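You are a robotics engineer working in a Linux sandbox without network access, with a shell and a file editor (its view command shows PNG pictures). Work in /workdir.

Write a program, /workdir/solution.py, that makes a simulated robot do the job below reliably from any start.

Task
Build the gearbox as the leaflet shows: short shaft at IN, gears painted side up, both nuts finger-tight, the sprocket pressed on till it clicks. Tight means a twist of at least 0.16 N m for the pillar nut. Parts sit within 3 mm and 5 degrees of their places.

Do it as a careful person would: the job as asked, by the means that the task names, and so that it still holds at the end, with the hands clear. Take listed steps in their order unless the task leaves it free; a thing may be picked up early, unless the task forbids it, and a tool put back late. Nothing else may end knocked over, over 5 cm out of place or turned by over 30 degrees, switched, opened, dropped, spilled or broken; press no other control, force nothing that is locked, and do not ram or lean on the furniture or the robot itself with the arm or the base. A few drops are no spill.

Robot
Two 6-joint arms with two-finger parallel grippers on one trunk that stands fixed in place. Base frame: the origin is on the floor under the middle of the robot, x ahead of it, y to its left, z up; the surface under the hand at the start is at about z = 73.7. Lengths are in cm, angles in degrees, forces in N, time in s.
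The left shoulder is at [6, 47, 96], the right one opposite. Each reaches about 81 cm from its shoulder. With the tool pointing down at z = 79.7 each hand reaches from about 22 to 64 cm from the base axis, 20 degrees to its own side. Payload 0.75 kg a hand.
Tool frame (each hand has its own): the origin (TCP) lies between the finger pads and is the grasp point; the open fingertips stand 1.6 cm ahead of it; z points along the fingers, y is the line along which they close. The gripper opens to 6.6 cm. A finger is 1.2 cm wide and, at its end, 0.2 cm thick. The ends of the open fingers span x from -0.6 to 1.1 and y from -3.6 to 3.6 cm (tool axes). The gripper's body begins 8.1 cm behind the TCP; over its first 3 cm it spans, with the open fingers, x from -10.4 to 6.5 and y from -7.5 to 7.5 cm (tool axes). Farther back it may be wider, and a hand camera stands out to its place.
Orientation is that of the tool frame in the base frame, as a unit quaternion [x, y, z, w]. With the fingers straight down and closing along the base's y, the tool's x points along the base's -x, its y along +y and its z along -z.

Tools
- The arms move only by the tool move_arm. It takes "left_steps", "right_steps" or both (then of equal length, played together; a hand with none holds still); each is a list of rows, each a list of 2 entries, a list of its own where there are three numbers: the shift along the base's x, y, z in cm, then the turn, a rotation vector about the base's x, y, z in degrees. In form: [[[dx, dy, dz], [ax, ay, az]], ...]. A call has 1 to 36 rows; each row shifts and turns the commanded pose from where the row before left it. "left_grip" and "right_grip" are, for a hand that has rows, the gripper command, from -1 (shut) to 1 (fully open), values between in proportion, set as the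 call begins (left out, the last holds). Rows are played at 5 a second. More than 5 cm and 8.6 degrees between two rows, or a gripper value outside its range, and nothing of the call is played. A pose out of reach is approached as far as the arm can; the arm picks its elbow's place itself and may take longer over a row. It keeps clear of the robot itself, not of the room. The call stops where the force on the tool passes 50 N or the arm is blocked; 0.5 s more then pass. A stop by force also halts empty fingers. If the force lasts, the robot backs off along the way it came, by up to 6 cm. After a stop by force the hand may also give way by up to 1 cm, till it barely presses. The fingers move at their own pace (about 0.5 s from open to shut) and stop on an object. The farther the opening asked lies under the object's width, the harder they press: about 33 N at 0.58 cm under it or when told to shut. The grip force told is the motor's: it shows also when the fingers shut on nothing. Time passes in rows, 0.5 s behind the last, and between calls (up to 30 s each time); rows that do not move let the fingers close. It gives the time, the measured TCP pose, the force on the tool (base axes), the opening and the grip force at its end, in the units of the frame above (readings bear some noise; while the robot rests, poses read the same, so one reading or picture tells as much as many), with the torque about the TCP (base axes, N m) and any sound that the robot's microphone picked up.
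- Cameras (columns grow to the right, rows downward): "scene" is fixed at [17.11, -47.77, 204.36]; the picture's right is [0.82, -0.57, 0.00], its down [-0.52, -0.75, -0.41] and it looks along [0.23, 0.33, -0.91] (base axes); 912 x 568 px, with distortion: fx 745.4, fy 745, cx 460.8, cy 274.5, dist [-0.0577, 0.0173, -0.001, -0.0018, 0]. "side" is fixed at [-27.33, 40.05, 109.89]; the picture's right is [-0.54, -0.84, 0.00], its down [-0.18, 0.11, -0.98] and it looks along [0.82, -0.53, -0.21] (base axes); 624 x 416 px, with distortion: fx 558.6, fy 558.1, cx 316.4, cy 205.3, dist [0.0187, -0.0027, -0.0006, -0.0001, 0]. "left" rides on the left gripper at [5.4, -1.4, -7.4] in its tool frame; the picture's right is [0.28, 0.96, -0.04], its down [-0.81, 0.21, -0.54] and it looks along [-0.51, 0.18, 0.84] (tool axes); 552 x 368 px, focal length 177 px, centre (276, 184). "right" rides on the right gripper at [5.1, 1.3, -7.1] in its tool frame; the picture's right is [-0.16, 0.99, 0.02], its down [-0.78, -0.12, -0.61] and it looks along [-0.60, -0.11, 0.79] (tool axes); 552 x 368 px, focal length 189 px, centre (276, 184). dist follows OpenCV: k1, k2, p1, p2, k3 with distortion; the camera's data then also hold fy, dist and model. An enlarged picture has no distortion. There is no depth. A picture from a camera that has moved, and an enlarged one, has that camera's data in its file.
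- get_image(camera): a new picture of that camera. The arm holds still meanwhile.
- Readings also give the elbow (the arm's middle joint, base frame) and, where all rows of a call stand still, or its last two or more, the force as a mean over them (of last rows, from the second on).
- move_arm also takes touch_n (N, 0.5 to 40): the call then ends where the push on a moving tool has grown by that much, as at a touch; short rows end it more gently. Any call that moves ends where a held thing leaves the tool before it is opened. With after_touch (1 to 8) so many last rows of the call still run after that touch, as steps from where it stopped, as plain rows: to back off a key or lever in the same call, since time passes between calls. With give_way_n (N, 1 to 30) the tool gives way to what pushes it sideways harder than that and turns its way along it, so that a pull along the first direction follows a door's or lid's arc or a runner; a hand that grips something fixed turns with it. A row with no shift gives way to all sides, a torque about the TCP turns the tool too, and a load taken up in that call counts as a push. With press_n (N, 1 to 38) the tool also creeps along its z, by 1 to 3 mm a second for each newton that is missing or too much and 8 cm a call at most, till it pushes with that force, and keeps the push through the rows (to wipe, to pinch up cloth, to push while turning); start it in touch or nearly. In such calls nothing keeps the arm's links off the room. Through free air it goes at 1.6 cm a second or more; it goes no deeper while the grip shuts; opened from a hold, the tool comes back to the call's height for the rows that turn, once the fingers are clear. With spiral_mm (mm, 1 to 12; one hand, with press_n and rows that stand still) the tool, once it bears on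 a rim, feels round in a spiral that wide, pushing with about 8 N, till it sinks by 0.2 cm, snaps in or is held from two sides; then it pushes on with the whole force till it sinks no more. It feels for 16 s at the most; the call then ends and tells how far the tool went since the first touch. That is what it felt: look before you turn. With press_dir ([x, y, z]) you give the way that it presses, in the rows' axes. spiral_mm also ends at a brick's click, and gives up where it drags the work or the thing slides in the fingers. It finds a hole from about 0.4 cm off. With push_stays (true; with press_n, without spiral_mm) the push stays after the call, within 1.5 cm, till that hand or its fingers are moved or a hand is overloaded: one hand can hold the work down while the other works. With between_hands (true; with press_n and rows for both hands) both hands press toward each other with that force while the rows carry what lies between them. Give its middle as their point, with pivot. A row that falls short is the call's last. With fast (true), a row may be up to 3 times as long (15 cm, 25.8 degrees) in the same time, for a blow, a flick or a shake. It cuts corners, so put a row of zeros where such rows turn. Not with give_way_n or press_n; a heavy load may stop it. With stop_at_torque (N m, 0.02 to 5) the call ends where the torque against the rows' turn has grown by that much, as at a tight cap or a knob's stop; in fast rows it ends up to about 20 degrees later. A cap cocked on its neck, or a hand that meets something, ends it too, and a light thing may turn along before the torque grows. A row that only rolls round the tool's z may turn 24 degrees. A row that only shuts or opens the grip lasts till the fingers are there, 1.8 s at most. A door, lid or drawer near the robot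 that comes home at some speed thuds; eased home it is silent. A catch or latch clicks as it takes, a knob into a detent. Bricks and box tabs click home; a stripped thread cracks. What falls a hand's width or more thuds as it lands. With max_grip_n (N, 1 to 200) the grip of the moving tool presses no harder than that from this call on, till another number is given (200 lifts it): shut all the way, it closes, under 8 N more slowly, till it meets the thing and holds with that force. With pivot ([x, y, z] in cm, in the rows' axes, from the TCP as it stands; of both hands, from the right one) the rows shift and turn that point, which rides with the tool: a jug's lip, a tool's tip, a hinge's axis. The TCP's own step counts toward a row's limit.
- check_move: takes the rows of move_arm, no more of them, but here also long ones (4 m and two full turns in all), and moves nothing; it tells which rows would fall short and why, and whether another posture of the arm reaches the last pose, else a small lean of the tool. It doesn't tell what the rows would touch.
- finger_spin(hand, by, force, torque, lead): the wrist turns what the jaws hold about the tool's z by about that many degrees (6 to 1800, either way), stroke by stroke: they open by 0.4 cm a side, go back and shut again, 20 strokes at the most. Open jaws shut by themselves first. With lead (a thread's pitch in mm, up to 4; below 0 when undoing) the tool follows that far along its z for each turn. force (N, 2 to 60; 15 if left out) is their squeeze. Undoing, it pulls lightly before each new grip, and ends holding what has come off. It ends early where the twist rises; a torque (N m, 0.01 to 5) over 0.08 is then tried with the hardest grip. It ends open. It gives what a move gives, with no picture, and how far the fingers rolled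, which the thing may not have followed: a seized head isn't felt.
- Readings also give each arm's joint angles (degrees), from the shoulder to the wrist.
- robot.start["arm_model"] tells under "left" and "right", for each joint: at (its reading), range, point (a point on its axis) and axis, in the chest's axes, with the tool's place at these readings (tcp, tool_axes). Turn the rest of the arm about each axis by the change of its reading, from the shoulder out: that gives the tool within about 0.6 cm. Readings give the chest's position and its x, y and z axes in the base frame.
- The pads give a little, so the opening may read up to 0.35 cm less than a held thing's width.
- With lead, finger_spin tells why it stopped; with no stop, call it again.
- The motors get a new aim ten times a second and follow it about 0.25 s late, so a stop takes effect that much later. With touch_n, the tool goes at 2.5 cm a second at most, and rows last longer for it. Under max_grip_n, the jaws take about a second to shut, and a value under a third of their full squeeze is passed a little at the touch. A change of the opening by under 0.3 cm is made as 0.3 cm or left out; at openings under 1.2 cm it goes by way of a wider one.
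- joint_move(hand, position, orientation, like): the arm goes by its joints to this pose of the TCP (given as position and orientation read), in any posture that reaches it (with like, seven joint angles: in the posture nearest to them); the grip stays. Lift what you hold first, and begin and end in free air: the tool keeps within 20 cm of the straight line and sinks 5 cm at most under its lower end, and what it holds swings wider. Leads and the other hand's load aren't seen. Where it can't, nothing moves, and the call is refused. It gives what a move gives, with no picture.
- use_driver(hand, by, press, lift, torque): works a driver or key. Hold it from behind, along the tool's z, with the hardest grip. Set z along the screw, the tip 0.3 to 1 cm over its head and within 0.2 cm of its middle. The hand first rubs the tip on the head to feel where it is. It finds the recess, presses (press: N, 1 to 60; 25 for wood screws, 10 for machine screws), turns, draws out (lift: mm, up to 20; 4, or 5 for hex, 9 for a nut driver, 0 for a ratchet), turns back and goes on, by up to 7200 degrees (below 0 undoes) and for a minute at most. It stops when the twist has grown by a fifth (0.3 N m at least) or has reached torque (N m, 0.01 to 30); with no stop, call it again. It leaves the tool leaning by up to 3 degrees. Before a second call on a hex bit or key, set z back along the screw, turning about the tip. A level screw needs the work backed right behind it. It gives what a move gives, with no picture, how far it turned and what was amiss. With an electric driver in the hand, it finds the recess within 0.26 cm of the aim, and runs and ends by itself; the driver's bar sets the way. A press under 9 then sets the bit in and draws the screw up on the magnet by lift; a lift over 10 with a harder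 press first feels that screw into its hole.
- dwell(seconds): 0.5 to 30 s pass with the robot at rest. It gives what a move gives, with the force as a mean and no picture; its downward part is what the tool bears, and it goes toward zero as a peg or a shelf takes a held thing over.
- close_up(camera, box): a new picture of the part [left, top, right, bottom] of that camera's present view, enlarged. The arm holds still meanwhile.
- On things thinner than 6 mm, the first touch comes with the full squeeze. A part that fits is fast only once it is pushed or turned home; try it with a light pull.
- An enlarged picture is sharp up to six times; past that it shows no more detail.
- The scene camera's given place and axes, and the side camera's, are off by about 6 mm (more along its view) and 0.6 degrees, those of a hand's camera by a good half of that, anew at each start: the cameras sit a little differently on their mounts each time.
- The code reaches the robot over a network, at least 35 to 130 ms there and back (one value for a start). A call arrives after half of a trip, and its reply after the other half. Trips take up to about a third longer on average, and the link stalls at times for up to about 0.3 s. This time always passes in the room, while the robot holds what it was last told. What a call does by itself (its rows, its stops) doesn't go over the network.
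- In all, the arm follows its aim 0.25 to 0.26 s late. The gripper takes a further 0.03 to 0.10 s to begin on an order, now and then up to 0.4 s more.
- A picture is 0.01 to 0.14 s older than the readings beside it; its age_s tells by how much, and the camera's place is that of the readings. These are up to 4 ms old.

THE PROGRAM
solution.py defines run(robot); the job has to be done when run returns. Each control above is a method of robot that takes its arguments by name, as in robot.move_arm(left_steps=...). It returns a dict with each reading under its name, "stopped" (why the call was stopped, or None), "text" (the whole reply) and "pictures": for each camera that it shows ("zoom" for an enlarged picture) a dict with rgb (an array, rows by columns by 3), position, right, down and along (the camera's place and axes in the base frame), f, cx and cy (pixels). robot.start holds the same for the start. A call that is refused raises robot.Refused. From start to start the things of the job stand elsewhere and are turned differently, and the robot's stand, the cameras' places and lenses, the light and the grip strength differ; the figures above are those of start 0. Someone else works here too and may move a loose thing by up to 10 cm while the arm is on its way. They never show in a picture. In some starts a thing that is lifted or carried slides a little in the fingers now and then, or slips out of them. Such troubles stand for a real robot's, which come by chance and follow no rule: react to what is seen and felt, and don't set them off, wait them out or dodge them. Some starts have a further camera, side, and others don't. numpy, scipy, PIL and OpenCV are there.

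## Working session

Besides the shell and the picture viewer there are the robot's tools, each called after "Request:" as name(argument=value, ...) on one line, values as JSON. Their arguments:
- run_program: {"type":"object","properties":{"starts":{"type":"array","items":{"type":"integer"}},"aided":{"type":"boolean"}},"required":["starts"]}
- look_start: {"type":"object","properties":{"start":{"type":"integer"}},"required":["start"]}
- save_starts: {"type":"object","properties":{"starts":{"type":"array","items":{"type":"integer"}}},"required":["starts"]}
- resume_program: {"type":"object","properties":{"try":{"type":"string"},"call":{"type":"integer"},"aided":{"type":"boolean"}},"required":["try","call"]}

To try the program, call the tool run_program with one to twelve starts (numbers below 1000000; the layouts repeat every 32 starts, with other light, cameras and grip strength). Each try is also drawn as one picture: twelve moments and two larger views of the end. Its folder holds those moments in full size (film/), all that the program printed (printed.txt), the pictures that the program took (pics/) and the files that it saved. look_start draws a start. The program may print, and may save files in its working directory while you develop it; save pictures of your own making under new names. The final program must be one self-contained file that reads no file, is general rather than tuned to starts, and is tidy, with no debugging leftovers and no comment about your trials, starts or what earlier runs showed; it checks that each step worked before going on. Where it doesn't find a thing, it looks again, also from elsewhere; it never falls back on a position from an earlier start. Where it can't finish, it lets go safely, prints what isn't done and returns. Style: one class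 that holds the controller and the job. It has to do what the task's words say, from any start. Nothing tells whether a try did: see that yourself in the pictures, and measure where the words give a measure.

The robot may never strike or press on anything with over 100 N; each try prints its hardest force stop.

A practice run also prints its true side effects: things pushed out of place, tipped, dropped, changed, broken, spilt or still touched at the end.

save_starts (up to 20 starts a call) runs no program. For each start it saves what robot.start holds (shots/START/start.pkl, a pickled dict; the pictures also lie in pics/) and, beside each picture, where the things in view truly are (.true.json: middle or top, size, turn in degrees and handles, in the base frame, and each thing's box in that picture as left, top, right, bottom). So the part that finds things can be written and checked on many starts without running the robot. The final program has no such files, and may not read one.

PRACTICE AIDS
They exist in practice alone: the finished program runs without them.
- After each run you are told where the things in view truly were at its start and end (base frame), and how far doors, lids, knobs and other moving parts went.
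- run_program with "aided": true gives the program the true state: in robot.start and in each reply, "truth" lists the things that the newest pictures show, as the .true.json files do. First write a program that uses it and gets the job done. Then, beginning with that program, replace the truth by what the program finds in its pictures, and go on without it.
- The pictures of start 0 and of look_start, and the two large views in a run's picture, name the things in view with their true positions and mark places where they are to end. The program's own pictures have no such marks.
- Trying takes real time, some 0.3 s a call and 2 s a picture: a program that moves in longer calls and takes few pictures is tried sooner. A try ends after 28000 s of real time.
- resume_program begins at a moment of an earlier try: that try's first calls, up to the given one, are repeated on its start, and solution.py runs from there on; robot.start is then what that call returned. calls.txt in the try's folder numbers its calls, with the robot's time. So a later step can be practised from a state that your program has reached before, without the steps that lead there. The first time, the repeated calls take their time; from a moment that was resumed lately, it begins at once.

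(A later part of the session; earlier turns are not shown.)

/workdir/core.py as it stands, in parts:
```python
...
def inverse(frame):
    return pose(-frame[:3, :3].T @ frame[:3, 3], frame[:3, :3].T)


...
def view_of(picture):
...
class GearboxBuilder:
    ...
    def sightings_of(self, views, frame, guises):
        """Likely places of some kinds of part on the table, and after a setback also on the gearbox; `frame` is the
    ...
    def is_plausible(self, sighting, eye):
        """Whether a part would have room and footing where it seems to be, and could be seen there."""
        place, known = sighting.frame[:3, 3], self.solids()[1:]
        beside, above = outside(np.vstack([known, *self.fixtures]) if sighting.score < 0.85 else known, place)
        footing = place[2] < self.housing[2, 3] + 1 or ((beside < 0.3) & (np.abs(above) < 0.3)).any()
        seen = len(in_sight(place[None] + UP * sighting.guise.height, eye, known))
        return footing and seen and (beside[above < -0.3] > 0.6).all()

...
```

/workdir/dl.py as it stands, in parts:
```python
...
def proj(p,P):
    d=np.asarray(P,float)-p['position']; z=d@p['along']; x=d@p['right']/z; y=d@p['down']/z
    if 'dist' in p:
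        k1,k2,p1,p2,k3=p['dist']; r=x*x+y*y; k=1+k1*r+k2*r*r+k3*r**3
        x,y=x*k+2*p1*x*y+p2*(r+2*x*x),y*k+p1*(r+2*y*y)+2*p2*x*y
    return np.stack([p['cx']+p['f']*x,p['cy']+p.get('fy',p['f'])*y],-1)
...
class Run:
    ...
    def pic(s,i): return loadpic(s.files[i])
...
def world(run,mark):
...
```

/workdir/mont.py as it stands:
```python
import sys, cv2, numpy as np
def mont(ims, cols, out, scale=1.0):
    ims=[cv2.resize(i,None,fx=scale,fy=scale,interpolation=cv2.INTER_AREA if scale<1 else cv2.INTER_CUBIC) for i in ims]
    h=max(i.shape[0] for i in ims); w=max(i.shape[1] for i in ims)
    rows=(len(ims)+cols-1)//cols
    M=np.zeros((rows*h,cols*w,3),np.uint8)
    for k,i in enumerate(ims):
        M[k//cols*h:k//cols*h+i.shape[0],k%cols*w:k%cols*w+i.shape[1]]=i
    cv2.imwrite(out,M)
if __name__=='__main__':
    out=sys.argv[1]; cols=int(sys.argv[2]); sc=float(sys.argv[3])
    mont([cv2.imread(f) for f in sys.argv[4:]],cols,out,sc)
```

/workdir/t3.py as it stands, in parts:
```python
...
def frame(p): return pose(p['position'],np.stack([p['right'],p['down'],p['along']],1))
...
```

```bash
cd /workdir && cat src/60_hand*
```

```text
    # ------------------------------------------------------------------ handling

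    def grasp_for(self, part, plan, height=0.0):
        """The planned grasp, moved to where the part was last seen and some way up from there."""
        grasps = self.grasps(variant(part, nip=plan.nip), plan.lean)
        return min((part.frame @ raised(grasp, height) for grasp, _ in grasps),
                   key=lambda tool: length(turn_of(tool @ inverse(plan.grasp))))

    def pinch(self, arm, part, grasp):
        """Comes down on a part from just above it and shuts the fingers."""
        self.settle_at(arm, pose(2.3 * part.frame[:3, 2]) @ grasp, 0.2, 0.5)
        self.slide_to(arm, grasp, 0.5, free=False)
        if self.miss(arm, grasp)[2] > 0.65:
            raise Setback(f"the fingers don't get down beside the {part.name}")
        self.settle_at(arm, grasp, 0.15, 0.1)
        self.settle_at(arm, grasp, 0.3, 0.3, tries=3)
        self.note("at grasp", self.miss(arm, grasp), arm.bias)
        self.set_grip(arm, 0)
        self.note("gripped", self.opening(arm), "%.2f" % (part.width * self.scale))
        if abs(self.opening(arm) - part.width * self.scale + 0.15) > 0.35:
            raise Setback(f"the fingers missed the {part.name}")
        arm.held, part.stage = part, "held"
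        arm.hold = inverse(self.tool(arm)) @ part.frame
        arm.hold[1, 3] -= carry(arm.hold, part.nip * self.scale)[1]

    def take(self, part, plan):
        """Picks a part up.  A tool that leans backward has its camera underneath, so it looks from above first."""
        arm, sighted = plan.arm, plan.lean > 0
        part.misses.append((arm.hand, plan.lean))
        self.misleading += [part.frame] * (part.roll > 0)
        if sighted:
            self.reach_for(arm, self.aloft(arm, plan.grasp), grip=6.6)
        else:
            self.peer(part.frame[:3, 3], 14, [arm])
        self.spot(arm, part, 2.0)
        self.refine(part, plan)
        if np.abs(self.joints_for(arm, self.aloft(arm, plan.grasp)) - self.angles(arm)).max() > 25:
            self.reach_for(arm, self.aloft(arm, plan.grasp))
        self.slide_to(arm, self.grasp_for(part, plan, 2.6), 1.5, grip=part.width * self.scale + plan.slack)
        if sighted:
            self.spot(arm, part, 0.6)
        self.pinch(arm, part, self.grasp_for(part, plan))
        part.misses.pop()
        self.slide_to(arm, self.grasp_for(part, plan, 3), 0.5, free=False)
        if sighted and not part.roll:
            self.look_at_held(arm)
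        self.slide_to(arm, self.aloft(arm, self.tool(arm)), 1.5)
        if plan.roll:
            assume(part, part.guises[0], plan.end)
            arm.hold = inverse(leaning(part.nip * self.scale, 0, plan.lean + plan.roll))
        elif part.roll > 0:
            arm.hold = inverse(leaning(plan.nip * self.scale, 90, plan.lean))

    def look_at_held(self, arm):
        self.look(arm, carry(self.tool(arm) @ arm.hold, UP * arm.held.height), self.size_of(arm.held) + 1.5)

    @staticmethod
    def tool_for(arm, frame, toward):
        """The tool's pose that stands the held part at a frame, turned about its axis to suit a heading."""
        spin, period = wrap(toward - heading((frame @ inverse(arm.hold))[:3, 0])), arm.held.period
        return frame @ about_z(period * round(spin / period) if period >= 180 else spin) @ inverse(arm.hold)

    def shortfall(self, arm, tool):
        """How much higher the held part is than it would be at a pose of the tool."""
        return self.miss(arm, tool, arm.hold[:3, 3])[2]

    def heading_for(self, arm, frame, shift):
        """The heading that best suits the tool for standing the held part at a frame."""
        lean = heading([-arm.hold[2, 2], arm.hold[0, 2]])
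        return heading(self.best_grasp(arm, arm.held, frame, lean, shift, 0.6)[1][:3, 0])

    def thread_on(self, arm, part):
        """Lines the held part up over its seat and starts it; gives the tool's pose with the part seated."""
        entry = self.entry_height(part)
        depth = min(1.0, entry - 0.4)
        toward = self.heading_for(arm, self.seat_of(part), UP * (entry + 1.3))
        seated = self.tool_for(arm, self.seat_of(part), toward)
        self.reach_for(arm, self.aloft(arm, seated))
        self.slide_to(arm, raised(seated, entry + 1.2))
        self.look_at_held(arm)
        for nudge in NUDGES if part.shape == "shaft" else NUDGES[:6]:
            self.slide_to(arm, raised(self.tool_for(arm, self.seat_of(part), toward), entry + 0.45), 0.3)
            self.look_at_held(arm)
            seated = pose(turn([0, 0, toward]) @ (*nudge, 0)) @ self.tool_for(arm, self.seat_of(part), toward)
            self.settle_at(arm, raised(seated, entry + 0.3), 0.1, 0.25, arm.hold[:3, 3], 4)
            self.note("lined", self.miss(arm, raised(seated, entry), arm.hold[:3, 3]), turn_of(self.tool(arm) @ inverse(seated)))
            self.slide_to(arm, raised(seated, entry - depth), 0.25, free=False)
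            if self.shortfall(arm, raised(seated, entry)) > -0.4:
                self.note("stuck", self.miss(arm, raised(seated, entry), arm.hold[:3, 3]))
                self.bear(arm, seated, 3, 0.15)
            self.note("entered", self.miss(arm, raised(seated, entry), arm.hold[:3, 3]), self.truly(part, self.tool(arm) @ arm.hold))
            if self.shortfall(arm, raised(seated, entry)) < (-0.15 if part.shape in PUSH_FITS else -0.33):
                return seated
            self.slide_to(arm, raised(seated, entry + 1.0), 0.5, free=False)
            if self.shortfall(arm, raised(seated, entry)) < 0.15:
                return seated
        raise Setback(f"the {part.name} won't start")

    def bear(self, arm, seated, push, wiggle=0.0):
        """Changes the downward push on the held part, sinking a little and circling if asked to."""
        tool = raised(seated, max(self.shortfall(arm, seated), 0))
        shares = np.linspace(0, 1, 10 if wiggle else 4)
        shifts = [turn([0, 0, 450 * share])[:, 0] * wiggle * (share < 1) - UP * 0.3 * share * (push > 0)
                  for share in shares]
        self.play(arm, [self.joints_for(arm, pose(shift) @ tool) for shift in shifts], free=False, push=push)

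    def press_home(self, arm, part, seated, pushes, wiggle=0.0):
        """Pushes a part toward its seat, only as hard as it takes."""
        for push in pushes:
            home = self.shortfall(arm, seated) < (0.8 if part.shape == "nut" else 0.12)
            force = length(self.state[arm.hand + "_contact_force"])
            if (self.clicked if part.shape == "sprocket" else home) or force > 43:
                break
            self.bear(arm, seated, push, wiggle)
            self.note("push", push, self.miss(arm, seated, arm.hold[:3, 3]), self.state[arm.hand + "_contact_force"], self.opening(arm), self.truly(part, self.tool(arm) @ arm.hold))
        if arm.push:
            self.bear(arm, seated, 0)
        self.note("down", self.miss(arm, seated, arm.hold[:3, 3]))

    def lower(self, arm, seated):
        """Takes the held part down to its seat and lets go of it."""
        part = arm.held
        if part.shape in PUSH_FITS:
            self.press_home(arm, part, seated, (4, 6, 8, 10))
        else:
            self.slide_to(arm, seated, 0.5, free=False)
            self.press_home(arm, part, seated, (2, 4, 5), 0.15)
        self.let_go(arm, self.seat_of(part), "fitted")

    def let_go(self, arm, frame, stage):
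        part = arm.held
        self.set_grip(arm, self.opening(arm) + 0.8)
        arm.held, part.frame, part.stage = None, frame, stage
        self.withdraw(arm)

    def withdraw(self, arm):
        """Draws the hand straight up until it is clear of the gearbox."""
        tool = self.tool(arm)
        rise = self.aloft(arm, tool)[2, 3] - tool[2, 3]
        stops = [self.hover(arm, tool, height) for height in rise * np.linspace(0, 1, int(rise) + 3)[1:] ** 1.5]
        self.play(arm, [self.joints_for(arm, stop) for stop in stops], free=False)

    def set_down(self, arm, spot):
        """Puts the held part on the table."""
        tool = self.tool_for(arm, spot, self.heading_for(arm, spot, LIFT))
        self.reach_for(arm, self.aloft(arm, tool))
        self.slide_to(arm, raised(tool, 2.6), 1.5)
        self.settle_at(arm, raised(tool, 2.6), 0.15, 0.5, tries=3)
        self.slide_to(arm, raised(tool, -0.2), 0.3, free=False)
        self.let_go(arm, spot, "loose")

    def put_back(self, arm):
        """Returns the held part to where it lay, a shaft to its socket; failing that, to a free place on the table."""
        part = arm.held
        if part.socket is not None and not part.roll:
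            with suppress(Setback):
                seat = carry(inverse(self.housing), part.socket[:3, 3]) / self.scale
                self.slide_to(arm, self.thread_on(arm, variant(part, seat=seat)), 0.3, free=False)
                return self.let_go(arm, part.socket, "loose")
        on_table = part.frame[2, 3] < self.housing[2, 3] + 1.5 and part.shape != "shaft"
        return self.set_down(arm, part.frame if on_table else (self.free_spots(part) or [part.frame])[0])

    def relay(self, part, rolling=False):
        """Moves a part to a place from which a hand can take it to its seat; tells whether that was possible."""
        plans = [Record(cost=np.inf)]
        for spot in self.free_spots(part)[:36:3]:
            if plans[-1].cost > (AWKWARD if rolling else 1000):
                plan = self.choose(part, part.frame, raised(spot, part.drop * rolling), relay=not rolling)
                if plan.cost < np.inf and self.plan_for(upright(part) if part.roll < 0 else part, spot).cost < AWKWARD:
                    plans.append(plan)
        plan = min(plans, key=lambda plan: plan.cost)
        if plan.cost < np.inf:
            self.note("relay", part.name, plan.arm.hand, plan.lean, plan.roll, "%.1f" % plan.cost, plan.end[:3, 3])
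            self.take(part, plan)
            self.set_down(plan.arm, plan.end)
            part.frame = raised(plan.end, self.housing[2, 3] - plan.end[2, 3])
        return plan.cost < np.inf

    def shove(self, part, plan, stroke):
        """Pushes a part on by a short stroke.  Behind a round part the pusher swings from side to side as far as
        there is room, so that the part can't slip past it."""
        arm, start = plan.arm, self.behind(part, plan.way)
        cost, tool = self.best_grasp(arm, plan.pusher, start, plan.lean, stroke * plan.way, 0.6)
        if cost > plan.cost + HOPELESS:
            raise Setback(f"the {part.name} can't be pushed on")
        self.reach_for(arm, self.aloft(arm, tool), grip=0)
        if arm.held:
            self.look_at_held(arm)
            tool = self.tool_for(arm, start, heading(tool[:3, 0]))
        self.slide_to(arm, raised(tool, 2), 1.5)
        self.settle_at(arm, raised(tool, 2), 0.15, 0.4)
        self.slide_to(arm, tool, 0.3, free=False)
        self.note("raking", self.miss(arm, tool), cost)
        spoke = (part.frame - start)[:3, 3] * [1, 1, 0] - RUN_UP * plan.way
        for sway in (55, 40, 25, 12) if part.period < 180 else (0,):
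            shifts = [advance * plan.way + spoke - turn([0, 0, sway * np.sin(7 * advance)]) @ spoke
                      for advance in np.arange(0, RUN_UP + stroke, 0.05 if sway else 0.2)]
            if distance_to(self.obstacles(part), start[:3, 3] + shifts).min() > 0.55:
                break
        shifts += [shifts[-1] - back * plan.way for back in (0.3, 0.6)]
        self.play(arm, [self.joints_for(arm, pose(shift) @ tool) for shift in shifts], free=False)
        self.note("raked", self.miss(arm, pose(shifts[-1]) @ tool))
        part.frame = pose(stroke * plan.way) @ part.frame
        self.withdraw(arm)

    def rake(self, part, *rods):
        """Pushes a part out of a tight place, with a look after each stroke; tells whether that was possible."""
        self.spot(self.peer(part.frame[:3, 3], 14), part, 2.0)
        plan, origin = self.plan_raking(part, rods), part.frame[:3, 3]
        if plan.cost > 4 * HOPELESS:
            return False
        self.note("rake", part.name, plan.arm.hand, plan.lean, plan.pusher.name, plan.way, plan.distance, plan.cost, part.frame[:3, 3])
        if plan.pusher.stage == "fitted":
            plan.pusher.socket = plan.pusher.frame
            self.take(plan.pusher, plan)
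        try:
            for _ in range(int(plan.distance / 1.5) + 2):
                rest = plan.distance - (part.frame[:3, 3] - origin) @ plan.way
                if rest > 0.5:
                    self.shove(part, plan, min(rest, 2.5))
                    self.spot(self.peer(part.frame[:3, 3], 14, [plan.arm]), part, 3.0, part.guises)
        finally:
            if plan.arm.held:
                self.withdraw(plan.arm)
                self.lower(plan.arm, self.thread_on(plan.arm, plan.pusher))
                self.persist(self.install, plan.pusher)
        return True

    def tighten(self, nut):
        """Runs a nut down stroke by stroke.  It is tight once its corners force the shut fingers apart, which takes
        a twist of more than the grip force times the width of a flat."""
        plan = self.plan_strokes(nut)
        arm, gap = plan.arm, (inverse(self.seat_of(nut)) @ nut.frame)[2, 3]
        self.note("strokes", arm.hand, plan.lean, plan.span, gap)

        def stance(angle, height):
            return leaning(carry(self.seat_of(nut), UP * (0.65 + max(height, 0))), plan.first - angle, plan.lean)

        def swing(start, end, height, **options):
            angles = np.linspace(start, end, int(abs(end - start) / 7.5) + 2)[1:]
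            tools = [stance(angle, height - LEAD * max(angle - start, 0)) for angle in angles]
            return self.play(arm, [self.joints_for(arm, tool) for tool in tools], **options)

        self.reach_for(arm, self.aloft(arm, stance(0, gap)), grip=3.4)
        self.look(arm, nut.frame[:3, 3], 6)
        self.slide_to(arm, stance(0, gap + 1.3))
        angle = 0.0
        for _ in range(int(3000 / plan.span) + 1):
            self.slide_to(arm, stance(angle, gap), 0.4)
            self.settle_at(arm, stance(angle, gap), 0.2, 0.15, tries=2)
            self.settle_at(arm, stance(angle, gap), 0.3, 0.3)
            self.set_grip(arm, 0)
            self.note("stroke", "%.2f" % gap, self.miss(arm, stance(angle, gap)), self.opening(arm), self.truly(nut, self.seat_of(nut)))
            if not 0.95 < self.opening(arm) < 1.6:
                raise Setback("the fingers missed the nut")
            flats, trials, proofs = np.inf, 0, 0
            while angle < plan.span - 1 or trials and angle < plan.span + 17:
                flats, end = min(flats, self.opening(arm)), angle + 8 if trials else plan.span
                stopped = swing(angle, end, gap, free=False, **({} if trials else {"stop_at_torque": 0.13}))
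                if stopped:
                    end = np.clip(wrap(plan.first - heading(self.tool(arm)[:3, 0]) - 150) + 150, angle, end)
                angle, gap, spread = end, gap - LEAD * (end - angle), self.opening(arm) - flats
                self.note("swung", "%.0f" % angle, stopped, self.miss(arm, stance(angle, gap)), self.opening(arm), self.state[arm.hand + "_wrist_torque"][2], self.state[arm.hand + "_grip_force"], self.truly(nut, self.seat_of(nut)))
                proofs += spread > 0.025 and self.state[arm.hand + "_wrist_torque"][2] > 1.7 * TIGHT
                if spread > 0.075 or proofs > 1:
                    twist = self.state[arm.hand + "_grip_force"] * 0.0075 * self.scale
                    self.set_grip(arm, 3.4)
                    self.withdraw(arm)
                    return twist
                trials = 3 if stopped or spread > 0.035 and not trials else max(trials - 1, 0)
            self.set_grip(arm, 3.4)
            swing(angle, angle - plan.span, gap + 0.3)
            angle -= plan.span
        raise Setback("the nut doesn't get tight")
```

```bash
cd /workdir && grep -n -B12 -A25 "SETBACK" runs/044_start81/out.txt | cut -c1-200 | head -90
```

```text
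438-497 p202 travel left 1 5.0
439-500 p204 housing left 0.82 79 [-0.01 -0.03  0.17] [-0.18 -0.55  0.58]
440-500 p204 learn 0.6 [51.76 12.24 73.64] 0.9925
441-500 p204 spot bearing 0 0.95 1.00 132 [33.84  1.24 73.55] [-0.02  0.03 -0.09]
442-500 p204 refine 0.36 30 [0.  0.  0.5] 1.20
443-503 p206 housing left 0.00 0 [0. 0. 0.] [0. 0. 0.]
444-503 p206 spot bearing 0 0.92 1.00 132 [33.9   1.19 73.6 ] [ 0.06 -0.05  0.06]
445-504 p206 at grasp [ 0.13 -0.04 -0.01] [-0.11  0.27  0.02  0.41 -0.46 -0.56]
446-505 p206 gripped 2.64 2.78
447-508 p208 hold 0.85 0.87 219 [-0.07  0.    0.09] [-0.   -0.02 -0.  ] [-0.   -0.73 -0.  ] TRUE [0.  0.1 0.1] y-124 t0
448-508 p208 housing left 0.67 15 [-0.09 -0.02 -0.12] [0.15 0.22 0.24]
449-509 p208 REPLY stopped in row 7 (left hand): the held thing left the tool; the commanded pose is now the measured one []
450:509 p208 SETBACK stopped in row 7 (left hand): the held thing left the tool; the commanded pose is now the measured one
451-509 p208 MARK safe509 t=828
452-512 p208 travel left 1 2.6
453-515 p210 housing left 0.89 378 [-0.03  0.02 -0.03] [-0.01  0.07 -0.01]
454-515 p210 learn 0.7 [51.76 12.24 73.64] 0.9926
455-515 p210 seen bearing 0.18 117 [ 0.29 -0.19  0.98] TRUE [-0.8  4.5 -1.1] y43 t3
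456-517 p212 housing left 0.90 442 [-0.03  0.01 -0.04] [-0.03  0.01 -0.03]
457-517 p212 learn 1.0 [51.76 12.24 73.64] 0.9926
458-517 p212 jammed bearing 0.18 132 [13.25 18.11  0.07] [-0.09  0.2   3.06]
459-517 p212 travel left 1 4.3
460-520 p212 travel right 1 5.0
461-536 p227 found plate 0 0.93 TRUE [ 0.   0.1 -0.1] y-74 t0
462-536 p227 found nut 0 0.90 TRUE [-0.   0.2 -0.1] y147 t0
463-536 p227 found nut 0 0.90 TRUE [-0.   0.3 -0.1] y-37 t0
464-536 p227 found bearing 0 0.88 TRUE [ 0.7  0.5 -1.9] y43 t3
465-536 p227 found sprocket 0 0.65 TRUE [-0.1  0.3 -0.2] y51 t0
466-536 p227 travel left 1 5.0
467-540 p229 housing left 0.88 407 [-0.02  0.04  0.09] [ 0.11 -0.02 -0.08]
468-540 p229 learn 1.4 [51.76 12.24 73.63] 0.9926
469-540 p229 spot bearing 0 0.59 0.74 132 [51.5  14.42 81.74] [ 0.74  0.44 -1.32]
470-540 p229 spot bearing 90 0.67 0.44 36 [51.07 14.62 83.06] [ 0.31  0.64 -0.  ]
471-540 p229 ===== bearing left 30 3.6
472-540 p229 travel left 1 4.4
473-543 p231 housing left 0.88 404 [ 0.01 -0.01  0.01] [ 0.08 -0.06  0.13]
474-543 p231 learn 0.8 [51.76 12.24 73.63] 0.9927
475-543 p231 spot bearing 0 0.70 0.80 132 [51.51 14.34 81.35] [ 0.02 -0.08 -0.39]
```

```bash
cd /workdir && sed -n 475,510p runs/044_start81/out.txt | cut -c1-170; echo ......; grep -n -v " housing \| learn \|travel" runs/044_start85/out.txt | sed -n '/relay/,$p' | cut -c1-170 | head -90
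```

```text
543 p231 spot bearing 0 0.70 0.80 132 [51.51 14.34 81.35] [ 0.02 -0.08 -0.39]
543 p231 refine 2.63 30 [0.  0.  0.5] 1.20
546 p233 housing left 0.89 296 [-0.02  0.04 -0.01] [ 0.19  0.09 -0.02]
546 p233 learn 0.7 [51.76 12.24 73.63] 0.9927
546 p233 spot bearing 0 0.78 0.89 123 [51.51 14.37 81.33] [-0.    0.02 -0.02]
548 p233 at grasp [-0.04  0.04 -0.08] [ 0.1  -0.21  0.22 -0.35 -0.17  0.01]
549 p233 gripped 2.64 2.78
552 p235 hold 0.79 0.80 218 [0.01 0.01 0.05] [-0.    0.03 -0.  ] [0.01 2.88 0.  ] TRUE [-0.   0.2 -0.1] y44 t2
552 p235 housing left 0.86 280 [-0.02 -0.   -0.03] [ 0.25 -0.09  0.07]
552 p235 learn 1.4 [51.76 12.24 73.63] 0.9927
554 p235 travel left 7 -0.5
558 p237 hold 0.75 0.86 222 [0.06 0.01 0.08] [0.02 7.28 0.01] [0.02 7.28 0.01] TRUE [-0.   0.2 -0.1] y35 t8
558 p237 housing left 0.88 306 [ 0.02  0.01 -0.03] [ 0.1  -0.12 -0.01]
558 p237 learn 0.5 [51.76 12.24 73.63] 0.9927
561 p239 hold 0.87 0.86 222 [ 0.   -0.   -0.01] [0.02 0.01 0.01] [0.02 0.21 0.01] TRUE [ 0.   0.3 -0.1] y35 t2
561 p239 housing left 0.86 289 [ 0.   -0.05  0.02] [ 0.01 -0.04  0.09]
561 p239 learn 1.4 [51.76 12.24 73.63] 0.9926
563 p239 lined [-0.06  0.06  0.18] [0.03 0.12 0.05]
564 p239 stuck [ 0.1  -0.16 -0.25]
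565 p239 entered [ 0.   -0.11 -0.33] TRUE [ 0.   0.1 -0.1] y36 t2
566 p239 push 4 [-0.07 -0.07  2.88] [-5.7, 3.3, 9.7] 2.67 TRUE [-0.   0.2 -0.1] y35 t2
567 p239 push 6 [-0.03 -0.09  2.67] [0.2, -0.7, 12.4] 2.67 TRUE [ 0.   0.2 -0.1] y35 t2
568 p239 push 8 [ 0.09 -0.17  2.61] [1.5, -1.1, 16.9] 2.67 TRUE [-0.1  0.2 -0.1] y35 t2
569 p239 push 10 [ 0.1  -0.07  2.41] [3.4, -0.5, 19.4] 2.67 TRUE [ 0.   0.2 -0.1] y35 t2
570 p239 down [-0.12 -0.    2.45]
575 p241 housing left 0.90 369 [-0.   -0.01  0.03] [ 0.15 -0.12 -0.  ]
575 p241 learn 0.5 [51.76 12.24 73.63] 0.9927
575 p241 seen bearing 0.98 123 [-0.03 -0.01  2.46] TRUE [ 0.   0.3 -0.2] y35 t1
575 p241 travel left 1 2.8
578 p243 housing left 0.87 510 [ 0.05 -0.   -0.02] [ 0.18 -0.08 -0.02]
578 p243 learn 1.5 [51.76 12.24 73.63] 0.9927
582 p243 push 7 [ 0.03 -0.06  2.41] [-4.2, 2.9, 15.8] 1.71 TRUE [ 0.1  0.2 -0.1] y35 t0
583 p243 push 10 [0.09 0.01 2.3 ] [-6.1, 4.2, 20.5] 1.71 TRUE [ 0.   0.1 -0.1] y35 t4
584 p243 push 13 [0.05 0.11 1.67] [-4.4, 3.4, 21.8] 1.71 TRUE [ 0.1  0.1 -0.1] y35 t3
585 p243 push 16 [0.04 0.21 0.55] [1.7, -0.4, 24.2] 1.71 TRUE [ 0.1  0.  -0.1] y35 t4
586 p243 push 19 [ 0.07  0.14 -0.06] [-8.5, 2.7, 31.7] 1.71 TRUE [ 0.   0.1 -0.1] y34 t2
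......
221:235 p119 relay small yellow gear right 30 0 1.1 [31.56  5.36 73.03]
225:238 p121 spot small yellow gear 0 0.96 1.00 108 [ 40.62 -14.07  73.06] [-0.13  0.09  0.04]
226:238 p121 refine 0.31 30 [0.   0.   0.55] 1.20
228:241 p123 spot small yellow gear 0 0.96 1.00 108 [ 40.62 -14.15  73.08] [-0.   -0.08  0.03]
229:243 p123 at grasp [-0.14 -0.03 -0.04] [ 0.14  0.01 -0.04 -0.3  -0.03  0.6 ]
230:244 p123 gripped 3.04 3.21
231:247 p125 hold 1.00 1.00 195 [-0.11 -0.    0.02] [-0.    0.03 -0.  ] [-0.    0.57 -0.  ] TRUE [-0.4 -0.3  0.1] y-85 t0
233:248 p125 REPLY stopped in row 6 (right hand): the held thing left the tool; the commanded pose is now the measured one []
234:248 p125 SETBACK stopped in row 6 (right hand): the held thing left the tool; the commanded pose is now the measured one
235:248 p125 MARK safe248 t=445
240:256 p127 seen small yellow gear 0.20 83 [0.09 0.26 0.42] TRUE [-12.9 -17.9  -4.1] y-61 t90
243:258 p129 jammed small yellow gear 0.29 108 [-1.11  0.31  0.  ] [ 0.01  0.1  -0.48]
246:277 p145 found bearing 0 0.97 TRUE [-0.1 -0.4  0.1] y85 t0
247:277 p145 found large blue gear 0 0.96 TRUE [-0.4 -0.2  0.1] y-72 t0
248:277 p145 found nut 0 0.96 TRUE [-0.3 -0.6  0.1] y1 t0
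249:277 p145 found bearing 0 0.95 TRUE [ 0.1 -0.3  0.1] y153 t0
250:277 p145 found plate 0 0.95 TRUE [-0.2 -0.   0.1] y-80 t0
251:277 p145 found small blue gear 0 0.93 TRUE [-0.1 -0.   0.1] y15 t0
252:277 p145 found sprocket 0 0.79 TRUE [-0.3 -0.6  0.1] y4 t0
253:277 p145 found small yellow gear 90 0.60 TRUE [ -9.2 -18.1  -2.2] y-61 t90
270:295 p155 found nut 0 0.80 TRUE [-0.5 -0.4  0.1] y146 t0
275:299 p157 spot small yellow gear 0 0.12 0.09 100 [50.17  6.65 76.11] [1.89 3.54 0.  ]
276:299 p157 spot small yellow gear -118 0.28 0.22 107 [50.36  2.57 75.95] [ 2.09 -0.53 -0.16]
277:299 p157 spot small yellow gear 90 0.58 0.47 40 [48.26  4.6  76.1 ] [-0.02  1.49 -0.  ]
278:299 p157 ===== small yellow gear left -50 2.9
282:302 p159 spot small yellow gear 90 0.59 0.63 38 [48.52  4.31 76.1 ] [ 0.26 -0.29 -0.  ]
283:302 p159 refine 3.71 -50 [ 0.   -0.15  1.43] 1.20
285:305 p159 at grasp [-0.04 -0.01 -0.01] [ 0.04 -0.21  0.19  0.18  0.02 -0.02]
286:306 p159 gripped 0.00 3.21
287:306 p159 SETBACK the fingers missed the small yellow gear
288:306 p159 MARK safe306 t=591
292:311 p161 seen small yellow gear 0.23 83 [ 0.07  0.18 -0.25] TRUE [-12.9 -17.8  -3.4] y-61 t90
295:313 p163 jammed small yellow gear 0.23 108 [-1.09  0.6   0.  ] [ 0.03  0.1  -0.43]
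298:332 p179 found bearing 0 0.97 TRUE [-0.1 -0.4  0.2] y85 t0
299:332 p179 found nut 0 0.96 TRUE [-0.3 -0.5  0.1] y1 t0
300:332 p179 found large blue gear 0 0.96 TRUE [-0.4 -0.2  0.1] y-72 t0
301:332 p179 found bearing 0 0.95 TRUE [-0.  -0.3  0.2] y153 t0
302:332 p179 found plate 0 0.95 TRUE [-0.2 -0.   0.1] y-80 t0
303:332 p179 found small blue gear 0 0.93 TRUE [-0.1 -0.   0.1] y15 t0
304:332 p179 found sprocket 0 0.79 TRUE [-0.3 -0.6  0.2] y4 t0
321:350 p189 found nut 0 0.80 TRUE [-0.5 -0.4  0.1] y146 t0
333:363 p195 SETBACK the small yellow gear is nowhere to be seen
334:363 p195 MARK safe363 t=807
339:369 p197 seen small yellow gear 0.23 83 [ 0.01  0.19 -0.4 ] TRUE [-12.9 -17.8  -3.3] y-61 t90
342:371 p199 jammed small yellow gear 0.29 108 [-1.2   0.13  0.  ] [-0.    0.12 -0.53]
345:390 p215 found bearing 0 0.97 TRUE [-0.1 -0.4  0.2] y85 t0
346:390 p215 found nut 0 0.96 TRUE [-0.3 -0.5  0.1] y1 t0
347:390 p215 found large blue gear 0 0.96 TRUE [-0.4 -0.2  0.1] y-72 t0
348:390 p215 found bearing 0 0.95 TRUE [-0.  -0.3  0.2] y153 t0
349:390 p215 found plate 0 0.95 TRUE [-0.2 -0.   0.1] y-80 t0
350:390 p215 found small blue gear 0 0.93 TRUE [-0.1 -0.   0.1] y15 t0
351:390 p215 found sprocket 0 0.79 TRUE [-0.3 -0.6  0.2] y4 t0
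352:390 p215 found small yellow gear 90 0.61 TRUE [ -9.2 -18.1  -2.2] y-61 t90
369:408 p225 found nut 0 0.79 TRUE [-0.5 -0.4  0.1] y146 t0
374:412 p227 spot small yellow gear 0 0.08 0.11 99 [51.79  1.71 76.09] [ 3.5  -1.39  0.02]
375:412 p227 spot small yellow gear -118 0.27 0.20 108 [50.38  2.61 76.05] [ 2.09 -0.49 -0.02]
376:412 p227 spot small yellow gear 90 0.59 0.45 40 [48.21  4.63 76.07] [-0.07  1.53 -0.  ]
377:412 p227 ===== small yellow gear left -50 4.0
381:415 p229 spot small yellow gear 90 0.59 0.49 37 [48.51  3.92 76.07] [ 0.29 -0.71 -0.  ]
382:415 p229 refine 1.44 -50 [ 0.   -0.15  1.43] 1.20
384:421 p229 at grasp [ 0.04  0.   -0.01] [ 0.08 -0.18  0.16  0.17 -0.05 -0.04]
385:422 p229 gripped 0.00 3.21
386:422 p229 SETBACK the fingers missed the small yellow gear
387:422 p229 MARK safe422 t=976
391:427 p231 seen small yellow gear 0.22 83 [ 0.06  0.18 -0.19] TRUE [-12.9 -17.8  -3.5] y-61 t90
394:429 p233 jammed small yellow gear 0.27 108 [-1.2   0.46  0.  ] [ 0.02  0.1  -0.4 ]
397:448 p249 found bearing 0 0.97 TRUE [-0.1 -0.4  0.2] y85 t0
398:448 p249 found large blue gear 0 0.96 TRUE [-0.4 -0.2  0.1] y-72 t0
399:448 p249 found nut 0 0.96 TRUE [-0.3 -0.6  0.1] y1 t0
400:448 p249 found bearing 0 0.95 TRUE [-0.  -0.3  0.2] y153 t0
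401:448 p249 found plate 0 0.95 TRUE [-0.2 -0.   0.1] y-80 t0
402:448 p249 found small blue gear 0 0.93 TRUE [-0.1 -0.   0.1] y15 t0
403:448 p249 found sprocket 0 0.79 TRUE [-0.3 -0.6  0.2] y4 t0
404:448 p249 found small yellow gear 90 0.62 TRUE [ -9.2 -18.1  -2.2] y-61 t90
421:466 p259 found nut 0 0.84 TRUE [-0.6 -0.3  0.1] y146 t0
426:470 p261 spot small yellow gear 0 0.08 0.12 99 [51.81  1.63 76.02] [ 3.53 -1.48 -0.03]
427:470 p261 spot small yellow gear -118 0.27 0.21 107 [50.33  2.56 75.9 ] [ 2.04 -0.55 -0.15]
428:470 p261 spot small yellow gear 90 0.60 0.42 40 [48.24  4.58 76.05] [-0.04  1.47 -0.  ]
429:470 p261 SETBACK the small yellow gear is not where it was
430:470 p261 MARK safe470 t=1102
434:474 p263 seen small yellow gear 0.20 83 [ 0.04  0.17 -0.39] TRUE [-12.9 -17.8  -3.3] y-61 t90
437:476 p265 jammed small yellow gear 0.31 108 [-1.2  0.3  0. ] [ 0.01  0.12 -0.39]
440:495 p281 found bearing 0 0.97 TRUE [-0.1 -0.4  0.2] y85 t0
441:495 p281 found large blue gear 0 0.96 TRUE [-0.4 -0.2  0.1] y-72 t0
442:495 p281 found nut 0 0.96 TRUE [-0.3 -0.5  0.1] y1 t0
443:495 p281 found bearing 0 0.95 TRUE [-0.  -0.3  0.2] y153 t0
444:495 p281 found plate 0 0.95 TRUE [-0.2 -0.   0.1] y-80 t0
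445:495 p281 found small blue gear 0 0.93 TRUE [-0.1 -0.   0.1] y15 t0
446:495 p281 found sprocket 0 0.79 TRUE [-0.3 -0.6  0.2] y4 t0
450:499 p283 found small yellow gear 90 0.61 TRUE [-13.3 -24.7  -2.1] y-61 t90
```

```bash
cd /workdir && cat t60.py; cat dev/dev.py; cat dev/topple.py; cat src/40_motion* | sed -n 1,75p
```

```text
import dl,core,cv2,numpy as np,pickle,sys,time
from core import *
r,g=dl.world('runs/042_start75','safe679'); g.upset={'nut'}
sc=[i for i,e in enumerate(r.pe) if e['args']['camera']=='scene']
g.before=view_of(r.pic(sc[1])); views=[view_of(r.pic(i)) for i in sc if 289<=i<311]; g.latest=views[0]
p=g.parts[12]; p.frame=None; p.stage='loose'; eye=(g.housing@inverse(g.scene))[:3,3]
for s in g.sightings_of(views,g.scene,p.guises)[:14]: print('%.2f'%s.score,s.guise.roll,s.frame[:3,3],g.is_plausible(s,eye))
P=dict(rgb=None); px=[(v,project(v,carry(g.scene,[1.5,-6.3,9.5]))) for v in views[1:]]; v=min(px,key=lambda a:length(a[1]-[456,284]))[0]
dl.mont([v.image[:,:,::-1].astype(np.uint8),r.pic(288)['rgb'][:,:,::-1]],2,'tmp/a.png',0.8)

import pickle, time, traceback
np.set_printoptions(precision=2, suppress=True, linewidth=200)
KEEP=('housing','scale','doubt','fixtures','scene','clutter','clicked','upset','misleading')
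NM={'bearing':'ball bearing','plate':'bearing plate','nut':'pillar nut','sprocket':'chain sprocket'}
class Dev(GearboxBuilder):
    def __init__(s, robot):
        s.log=[]; s.marks={}; s.n=0; s.npic=0; s.tag=''; s.out=open('out.txt','w'); s.things=robot.start.get('truth',[]); s.t0=time.time()
        if 'SNAP' in globals():
            s.n=SNAPN
            for c in('left','right','scene'):
                s.n+=1; robot.start['pictures'][c]=robot.get_image(camera=c)['pictures'][c]; s.log.append(dict(pic=s.npic,name='get_image',wall=0,args={})); s.npic+=1
        super().__init__(robot)
    def say(s,*a): print(s.n,'p%d'%s.npic,*['%.2f'%v if isinstance(v,(float,np.floating)) else v for v in a if v is not None],file=s.out); s.out.flush()
    note=say
    def call(s,name,**k):
        c=time.process_time(); t=time.time(); s.n+=1; r=super().call(name,**k)
        if r.get('truth'): s.things=r['truth']
        e=dict(n=s.n,cpu=c,wall=time.time()-t,name=name,args=k,tag=s.tag,truth=r.get('truth'),state={a:b for a,b in s.state.items() if a not in('pictures','truth','arm_model')})
        if r.get('pictures'): e['pic']=s.npic; s.npic+=1; e['snap']=s.snapshot() if name=='get_image' else None
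        extra=[l for l in r['text'].split('\n') if not l.startswith(('left','right','chest','time_s','taken','stop')) and 'times; it has' not in l]
        if extra or r['stopped']: s.say('REPLY',r['stopped'],extra)
        s.log.append(e); return r
    def snapshot(s):
        return pickle.dumps(dict(arms=[{k:v for k,v in vars(a).items() if k not in('held','lens')}|{'held':[i for i,p in enumerate(s.parts) if p is a.held]} for a in s.arms],parts=[(p.frame,p.stage,p.socket,p.roll) for p in s.parts],rest={k:getattr(s,k) for k in KEEP},able=[i for i,a in enumerate(s.arms) if any(a is b for b in s.able)],busy=[i for i,a in enumerate(s.arms) if a is s.busy]))
    def mark(s,name): s.marks[name]=(s.n,s.snapshot()); s.say('MARK',name,'t=%d'%s.state['time_s'])
    def restore(s):
        import base64; d=pickle.loads(base64.b64decode(SNAP)); vars(s).update(d['rest']); s.busy=s.arms[d['busy'][0]] if d['busy'] else None; s.able=[s.arms[i] for i in d['able'][::-1]]
        for a,b in zip(s.arms,d['arms']): vars(a).update(b); a.held=s.parts[a.held[0]] if a.held else None
        for p,b in zip(s.parts,d['parts']): p.frame,p.stage=b[:2]; p.socket=b[2] if len(b)>2 else b[0] if p.shape=='shaft' else None; assume(p,[q for q in p.guises if q.roll==(b[3] if len(b)>3 else 0)][0],p.frame)
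    def thing(s,name,near=None):
        c=[t for t in s.things if t['name']==name]
        if not c: return None
        return c[0] if near is None else min(c,key=lambda t:length(np.array(t['centre'][:len(near)])-near))
    def truly(s,part,F):
        P=carry(F,UP*part.height*s.scale/2); t=s.thing(NM.get(part.name,part.name),P)
        return t and 'TRUE %s y%d t%d'%(np.round(t['centre']-P,1),t['yaw'],t['tilt'])
    def install(s,part):
        m='p%d'%[p is part for p in s.parts].index(True)
        if m not in s.marks: s.mark(m)
        return super().install(part)
    def make_safe(s):
        s.mark('safe%d'%s.n); super().make_safe()
    def tighten(s,nut):
        s.mark('t%d'%[p is nut for p in s.parts].index(True)); r=super().tighten(nut); s.say('TWIST',r); return r
    def save(s):
        st={a:b for a,b in s.robot.start.items() if a!='pictures'}; s.mark('end')
        pickle.dump(s.marks,open('marks.pkl','wb')); pickle.dump((st,s.log),open('log.pkl','wb')); s.say('wall',time.time()-s.t0,'cpu',time.process_time(),{n:round(sum(e['wall'] for e in s.log if e['name']==n)) for n in {e['name'] for e in s.log}})
def run(robot):
    x=Dev(robot); inst=x.install; k=int(abs(x.state['right_position'][0]*100))%2
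    T={11:(-90,.4),12:(-125,5.5),13:(-115,3.6),2+k:(-115,3.6),4+k:(-115,3.6),8:(-90,1.1)}|({0:(-90,-5.6)} if k else {1:(-60,0)})
    def install(p):
        i=[q is p for q in x.parts].index(True)
        if i in T and p.frame is not None:
            roll,drop=T[i]
            try:
                p.roll,p.leans=roll,(44,38); plan=None
                for s in ([] if i<2 else [p.frame])+x.free_spots(variant(x.parts[3],guises=None) if i<2 else p)[:48:6]:
                    plan=x.choose(p,p.frame,raised(s,drop),3.0)
                    if plan.cost<8: break
                if plan and plan.cost<8:
                    x.take(p,plan); x.set_down(plan.arm,plan.end); x.call('get_image',camera='scene'); x.say('SETBACK toppled',x.truly(p,s)); p.frame=None
            except Setback as e:
                x.say('SETBACK in topple',e); x.make_safe()
            assume(p,p.guises[0],p.frame)
        inst(p)
    x.install=install
    try:
        x.build(); x.call('get_image',camera='scene')
    except Exception: traceback.print_exc()
    x.save()

BENCH = pose((48, -2, 74))
NIP = np.array([0.25, 0, 1.634])
HEEL = np.array([-0.186, 0, 1.634])
STIFFNESS = np.array([1.7, 2.5, 4.0, 0.45, 0.7, 0.36])
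PARKED = np.array([88, -25, 115, 0, 90, 60.0])
WAITING = np.array([-8, -25, 112, 15, 70, 100.0])
PLATFORM = solid(-3, 0, 0.5, 0, 83.4, (20, 60))
LOOKOUTS = [(4, 18, 0), (-12, 18, 0), (-14, 0, 0), (-12, -22, 0), (4, -22, 0), (7, -2, 0), (18, 26, 0), (15, -32, 0)]
NUDGES = [(0, 0), (0, 0), (0.22, 0), (-0.22, 0), (0, 0.22), (0, -0.22), (0.5, 0), (-0.5, 0), (0, 0.45), (0, -0.45)]
PUSH_FITS = ("bearing", "nut", "sprocket")
AWKWARD, HOPELESS = 5.0, 11.0
LIFT = 3 * UP
RUN_UP = 0.9
LEAD = 0.125 / 360
TIGHT = 0.16
# How far off the housing's place and turn, the kit's scale, and each arm's joint zeros and flex may be at first.
FIRST_DOUBT = np.diag(np.square([1, 1, 1, 1.5, 0.02] + 2 * [0.8, 0.8, 0.8, 2.2, 2.2, 2.2, 0, 0.3, 0.3, 0.3, 0.2, 0]))
Setback = RuntimeError


def leaning(place, toward, lean):
    """The tool's pose with its fingertips at a place, pointing down and leaning toward a heading."""
    return pose(place) @ about_z(toward) @ about_y(-lean) @ np.diag([1.0, -1, -1, 1]) @ pose(-NIP)


class GearboxBuilder:
    def __init__(self, robot):
        self.robot = robot
        self.state = robot.start
        self.arms = [self.describe_arm(hand) for hand in SIDE]
        self.mishaps = (Setback, robot.Refused, ValueError)
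        self.housing, self.scale, self.doubt = BENCH, 0.965, FIRST_DOUBT
        self.scene, self.fixtures, self.clutter, self.misleading = None, [], np.zeros((0, 8)), []
        self.before = self.latest = None
        self.able, self.busy, self.clicked, self.upset = [], None, False, set()
        kinds = [(shaft_guises("short shaft", 8.45), IN, 1.0), (shaft_guises("long shaft", 10.05), OUT, 1.0),
                 (gear_guises("small red gear", 22, RED), IN, 3.5),
                 (gear_guises("large red gear", 38, RED), OUT, 3.5),
                 (gear_guises("large yellow gear", 36, YELLOW), IN, 4.9),
                 (gear_guises("small yellow gear", 24, YELLOW), OUT, 4.9),
                 (gear_guises("small blue gear", 25, BLUE), IN, 6.3),
                 (gear_guises("large blue gear", 35, BLUE), OUT, 6.3),
                 (bearing_guises(), IN, 7.7), (bearing_guises(), OUT, 7.7), (plate_guises(), 0, PILLAR_TOP),
                 (nut_guises(), STUD, PLATE_TOP), (nut_guises(), -STUD, PLATE_TOP), (sprocket_guises(), OUT, 9.85)]
        self.parts = [variant(guises[0], guises=guises, seat=np.array([0, y, z]), frame=None, socket=None,
                              stage="loose", misses=[]) for guises, y, z in kinds]

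    # ------------------------------------------------------------------ arms

    def call(self, name, **arguments):
        reply = getattr(self.robot, name)(**arguments)
        if "left_position" in reply:
            self.state = reply
        self.clicked |= bool(re.search(r"heard:.*(snap|click)", reply["text"]))
        return reply

    def describe_arm(self, hand):
        model = self.robot.start["arm_model"][hand]
        points = np.array(model["point"])
        arm = Record(
            hand=hand, side=SIDE[hand], shoulder=points[1] + self.state["chest position"],
            limits=np.delete(model["range"], 2, 0), upper=length(points[3] - points[1]),
            fore=length(points[5] - points[3]), wrist=length(model["tcp"] - points[5]), crank=11.23,
            errors=np.r_[np.zeros(7), 0.2, np.zeros(4)], bias=np.zeros(6), slack=np.zeros(6), push=0.0,
            held=None, hold=None, lens=None, adrift=True)
        arm.mount = inverse(self.reading(arm)) @ view_of(self.robot.start["pictures"][hand]).frame
        arm.command = self.reading(arm)
        return arm

    def anchor(self, arm):
        """Sets the arm's commanded pose anew, which is not known at the start or after a stop."""
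        aim = raised(self.reading(arm), 1.0)
        try:
            reply = self.call("joint_move", hand=arm.hand, position=aim[:3, 3].tolist(),
```

```bash
cd /workdir; cat > t62.py <<'E'
import dl,core,cv2,numpy as np,pickle,sys,time
from core import *
r,g=dl.world('runs/044_start85','safe306'); g.upset={'small yellow gear'}
sc=[i for i,e in enumerate(r.pe) if e['args']['camera']=='scene']
g.before=view_of(r.pic(sc[1])); views=[view_of(r.pic(i)) for i in sc if 129<=i<145]; g.latest=views[0]
p=g.parts[5]; p.frame=None; p.stage='loose'; eye=(g.housing@inverse(g.scene))[:3,3]; g.misleading=[]
T=[t for e in r.pe[129:145] for t in e['truth'] or [] if t['name']=='small yellow gear'][-1]; print(T, g.housing[:3,3], g.scale)
for s in g.sightings_of(views,g.scene,p.guises)[:14]: print('%.2f'%s.score,s.guise.roll,s.frame[:3,3],g.is_plausible(s,eye))
ims=[]
for i in range(129,155):
    P=r.pic(i); u=dl.proj(P,T['centre'])
    if 20<u[0]<P['rgb'].shape[1]-20 and 20<u[1]<P['rgb'].shape[0]-20:
        k=P['f']/np.linalg.norm(P['position']-T['centre']); h=int(5*k)
        if k>9: print(i,u,k); ims.append(cv2.resize(cv2.getRectSubPix(P['rgb'][:,:,::-1].copy(),(2*h,2*h),tuple(map(float,u))),(400,400),interpolation=cv2.INTER_CUBIC))
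dl.mont(ims,3,'tmp/a.png',1)
E
python3 t62.py
```

```text
{'name': 'small yellow gear', 'centre': [39.1, -15.0, 74.7], 'size': [3.2, 3.2, 1.3], 'yaw': -61.0, 'tilt': 90, 'foot_top_z': [72.7, 76.7]} [51.46  4.54 73.03] 0.9560550529753392
0.63 90 [48.83  3.83 73.03] 0
0.63 90 [48.58  4.76 73.03] 0
0.60 90 [48.28  3.1  76.09] True
0.53 -118 [ 64.83 -16.95  73.03] False
140 [320.06 201.04] 22.15741008044436
152 [202.52 117.  ] 12.677081035849774
154 [ 48.88 346.23] 10.734211642825821
```

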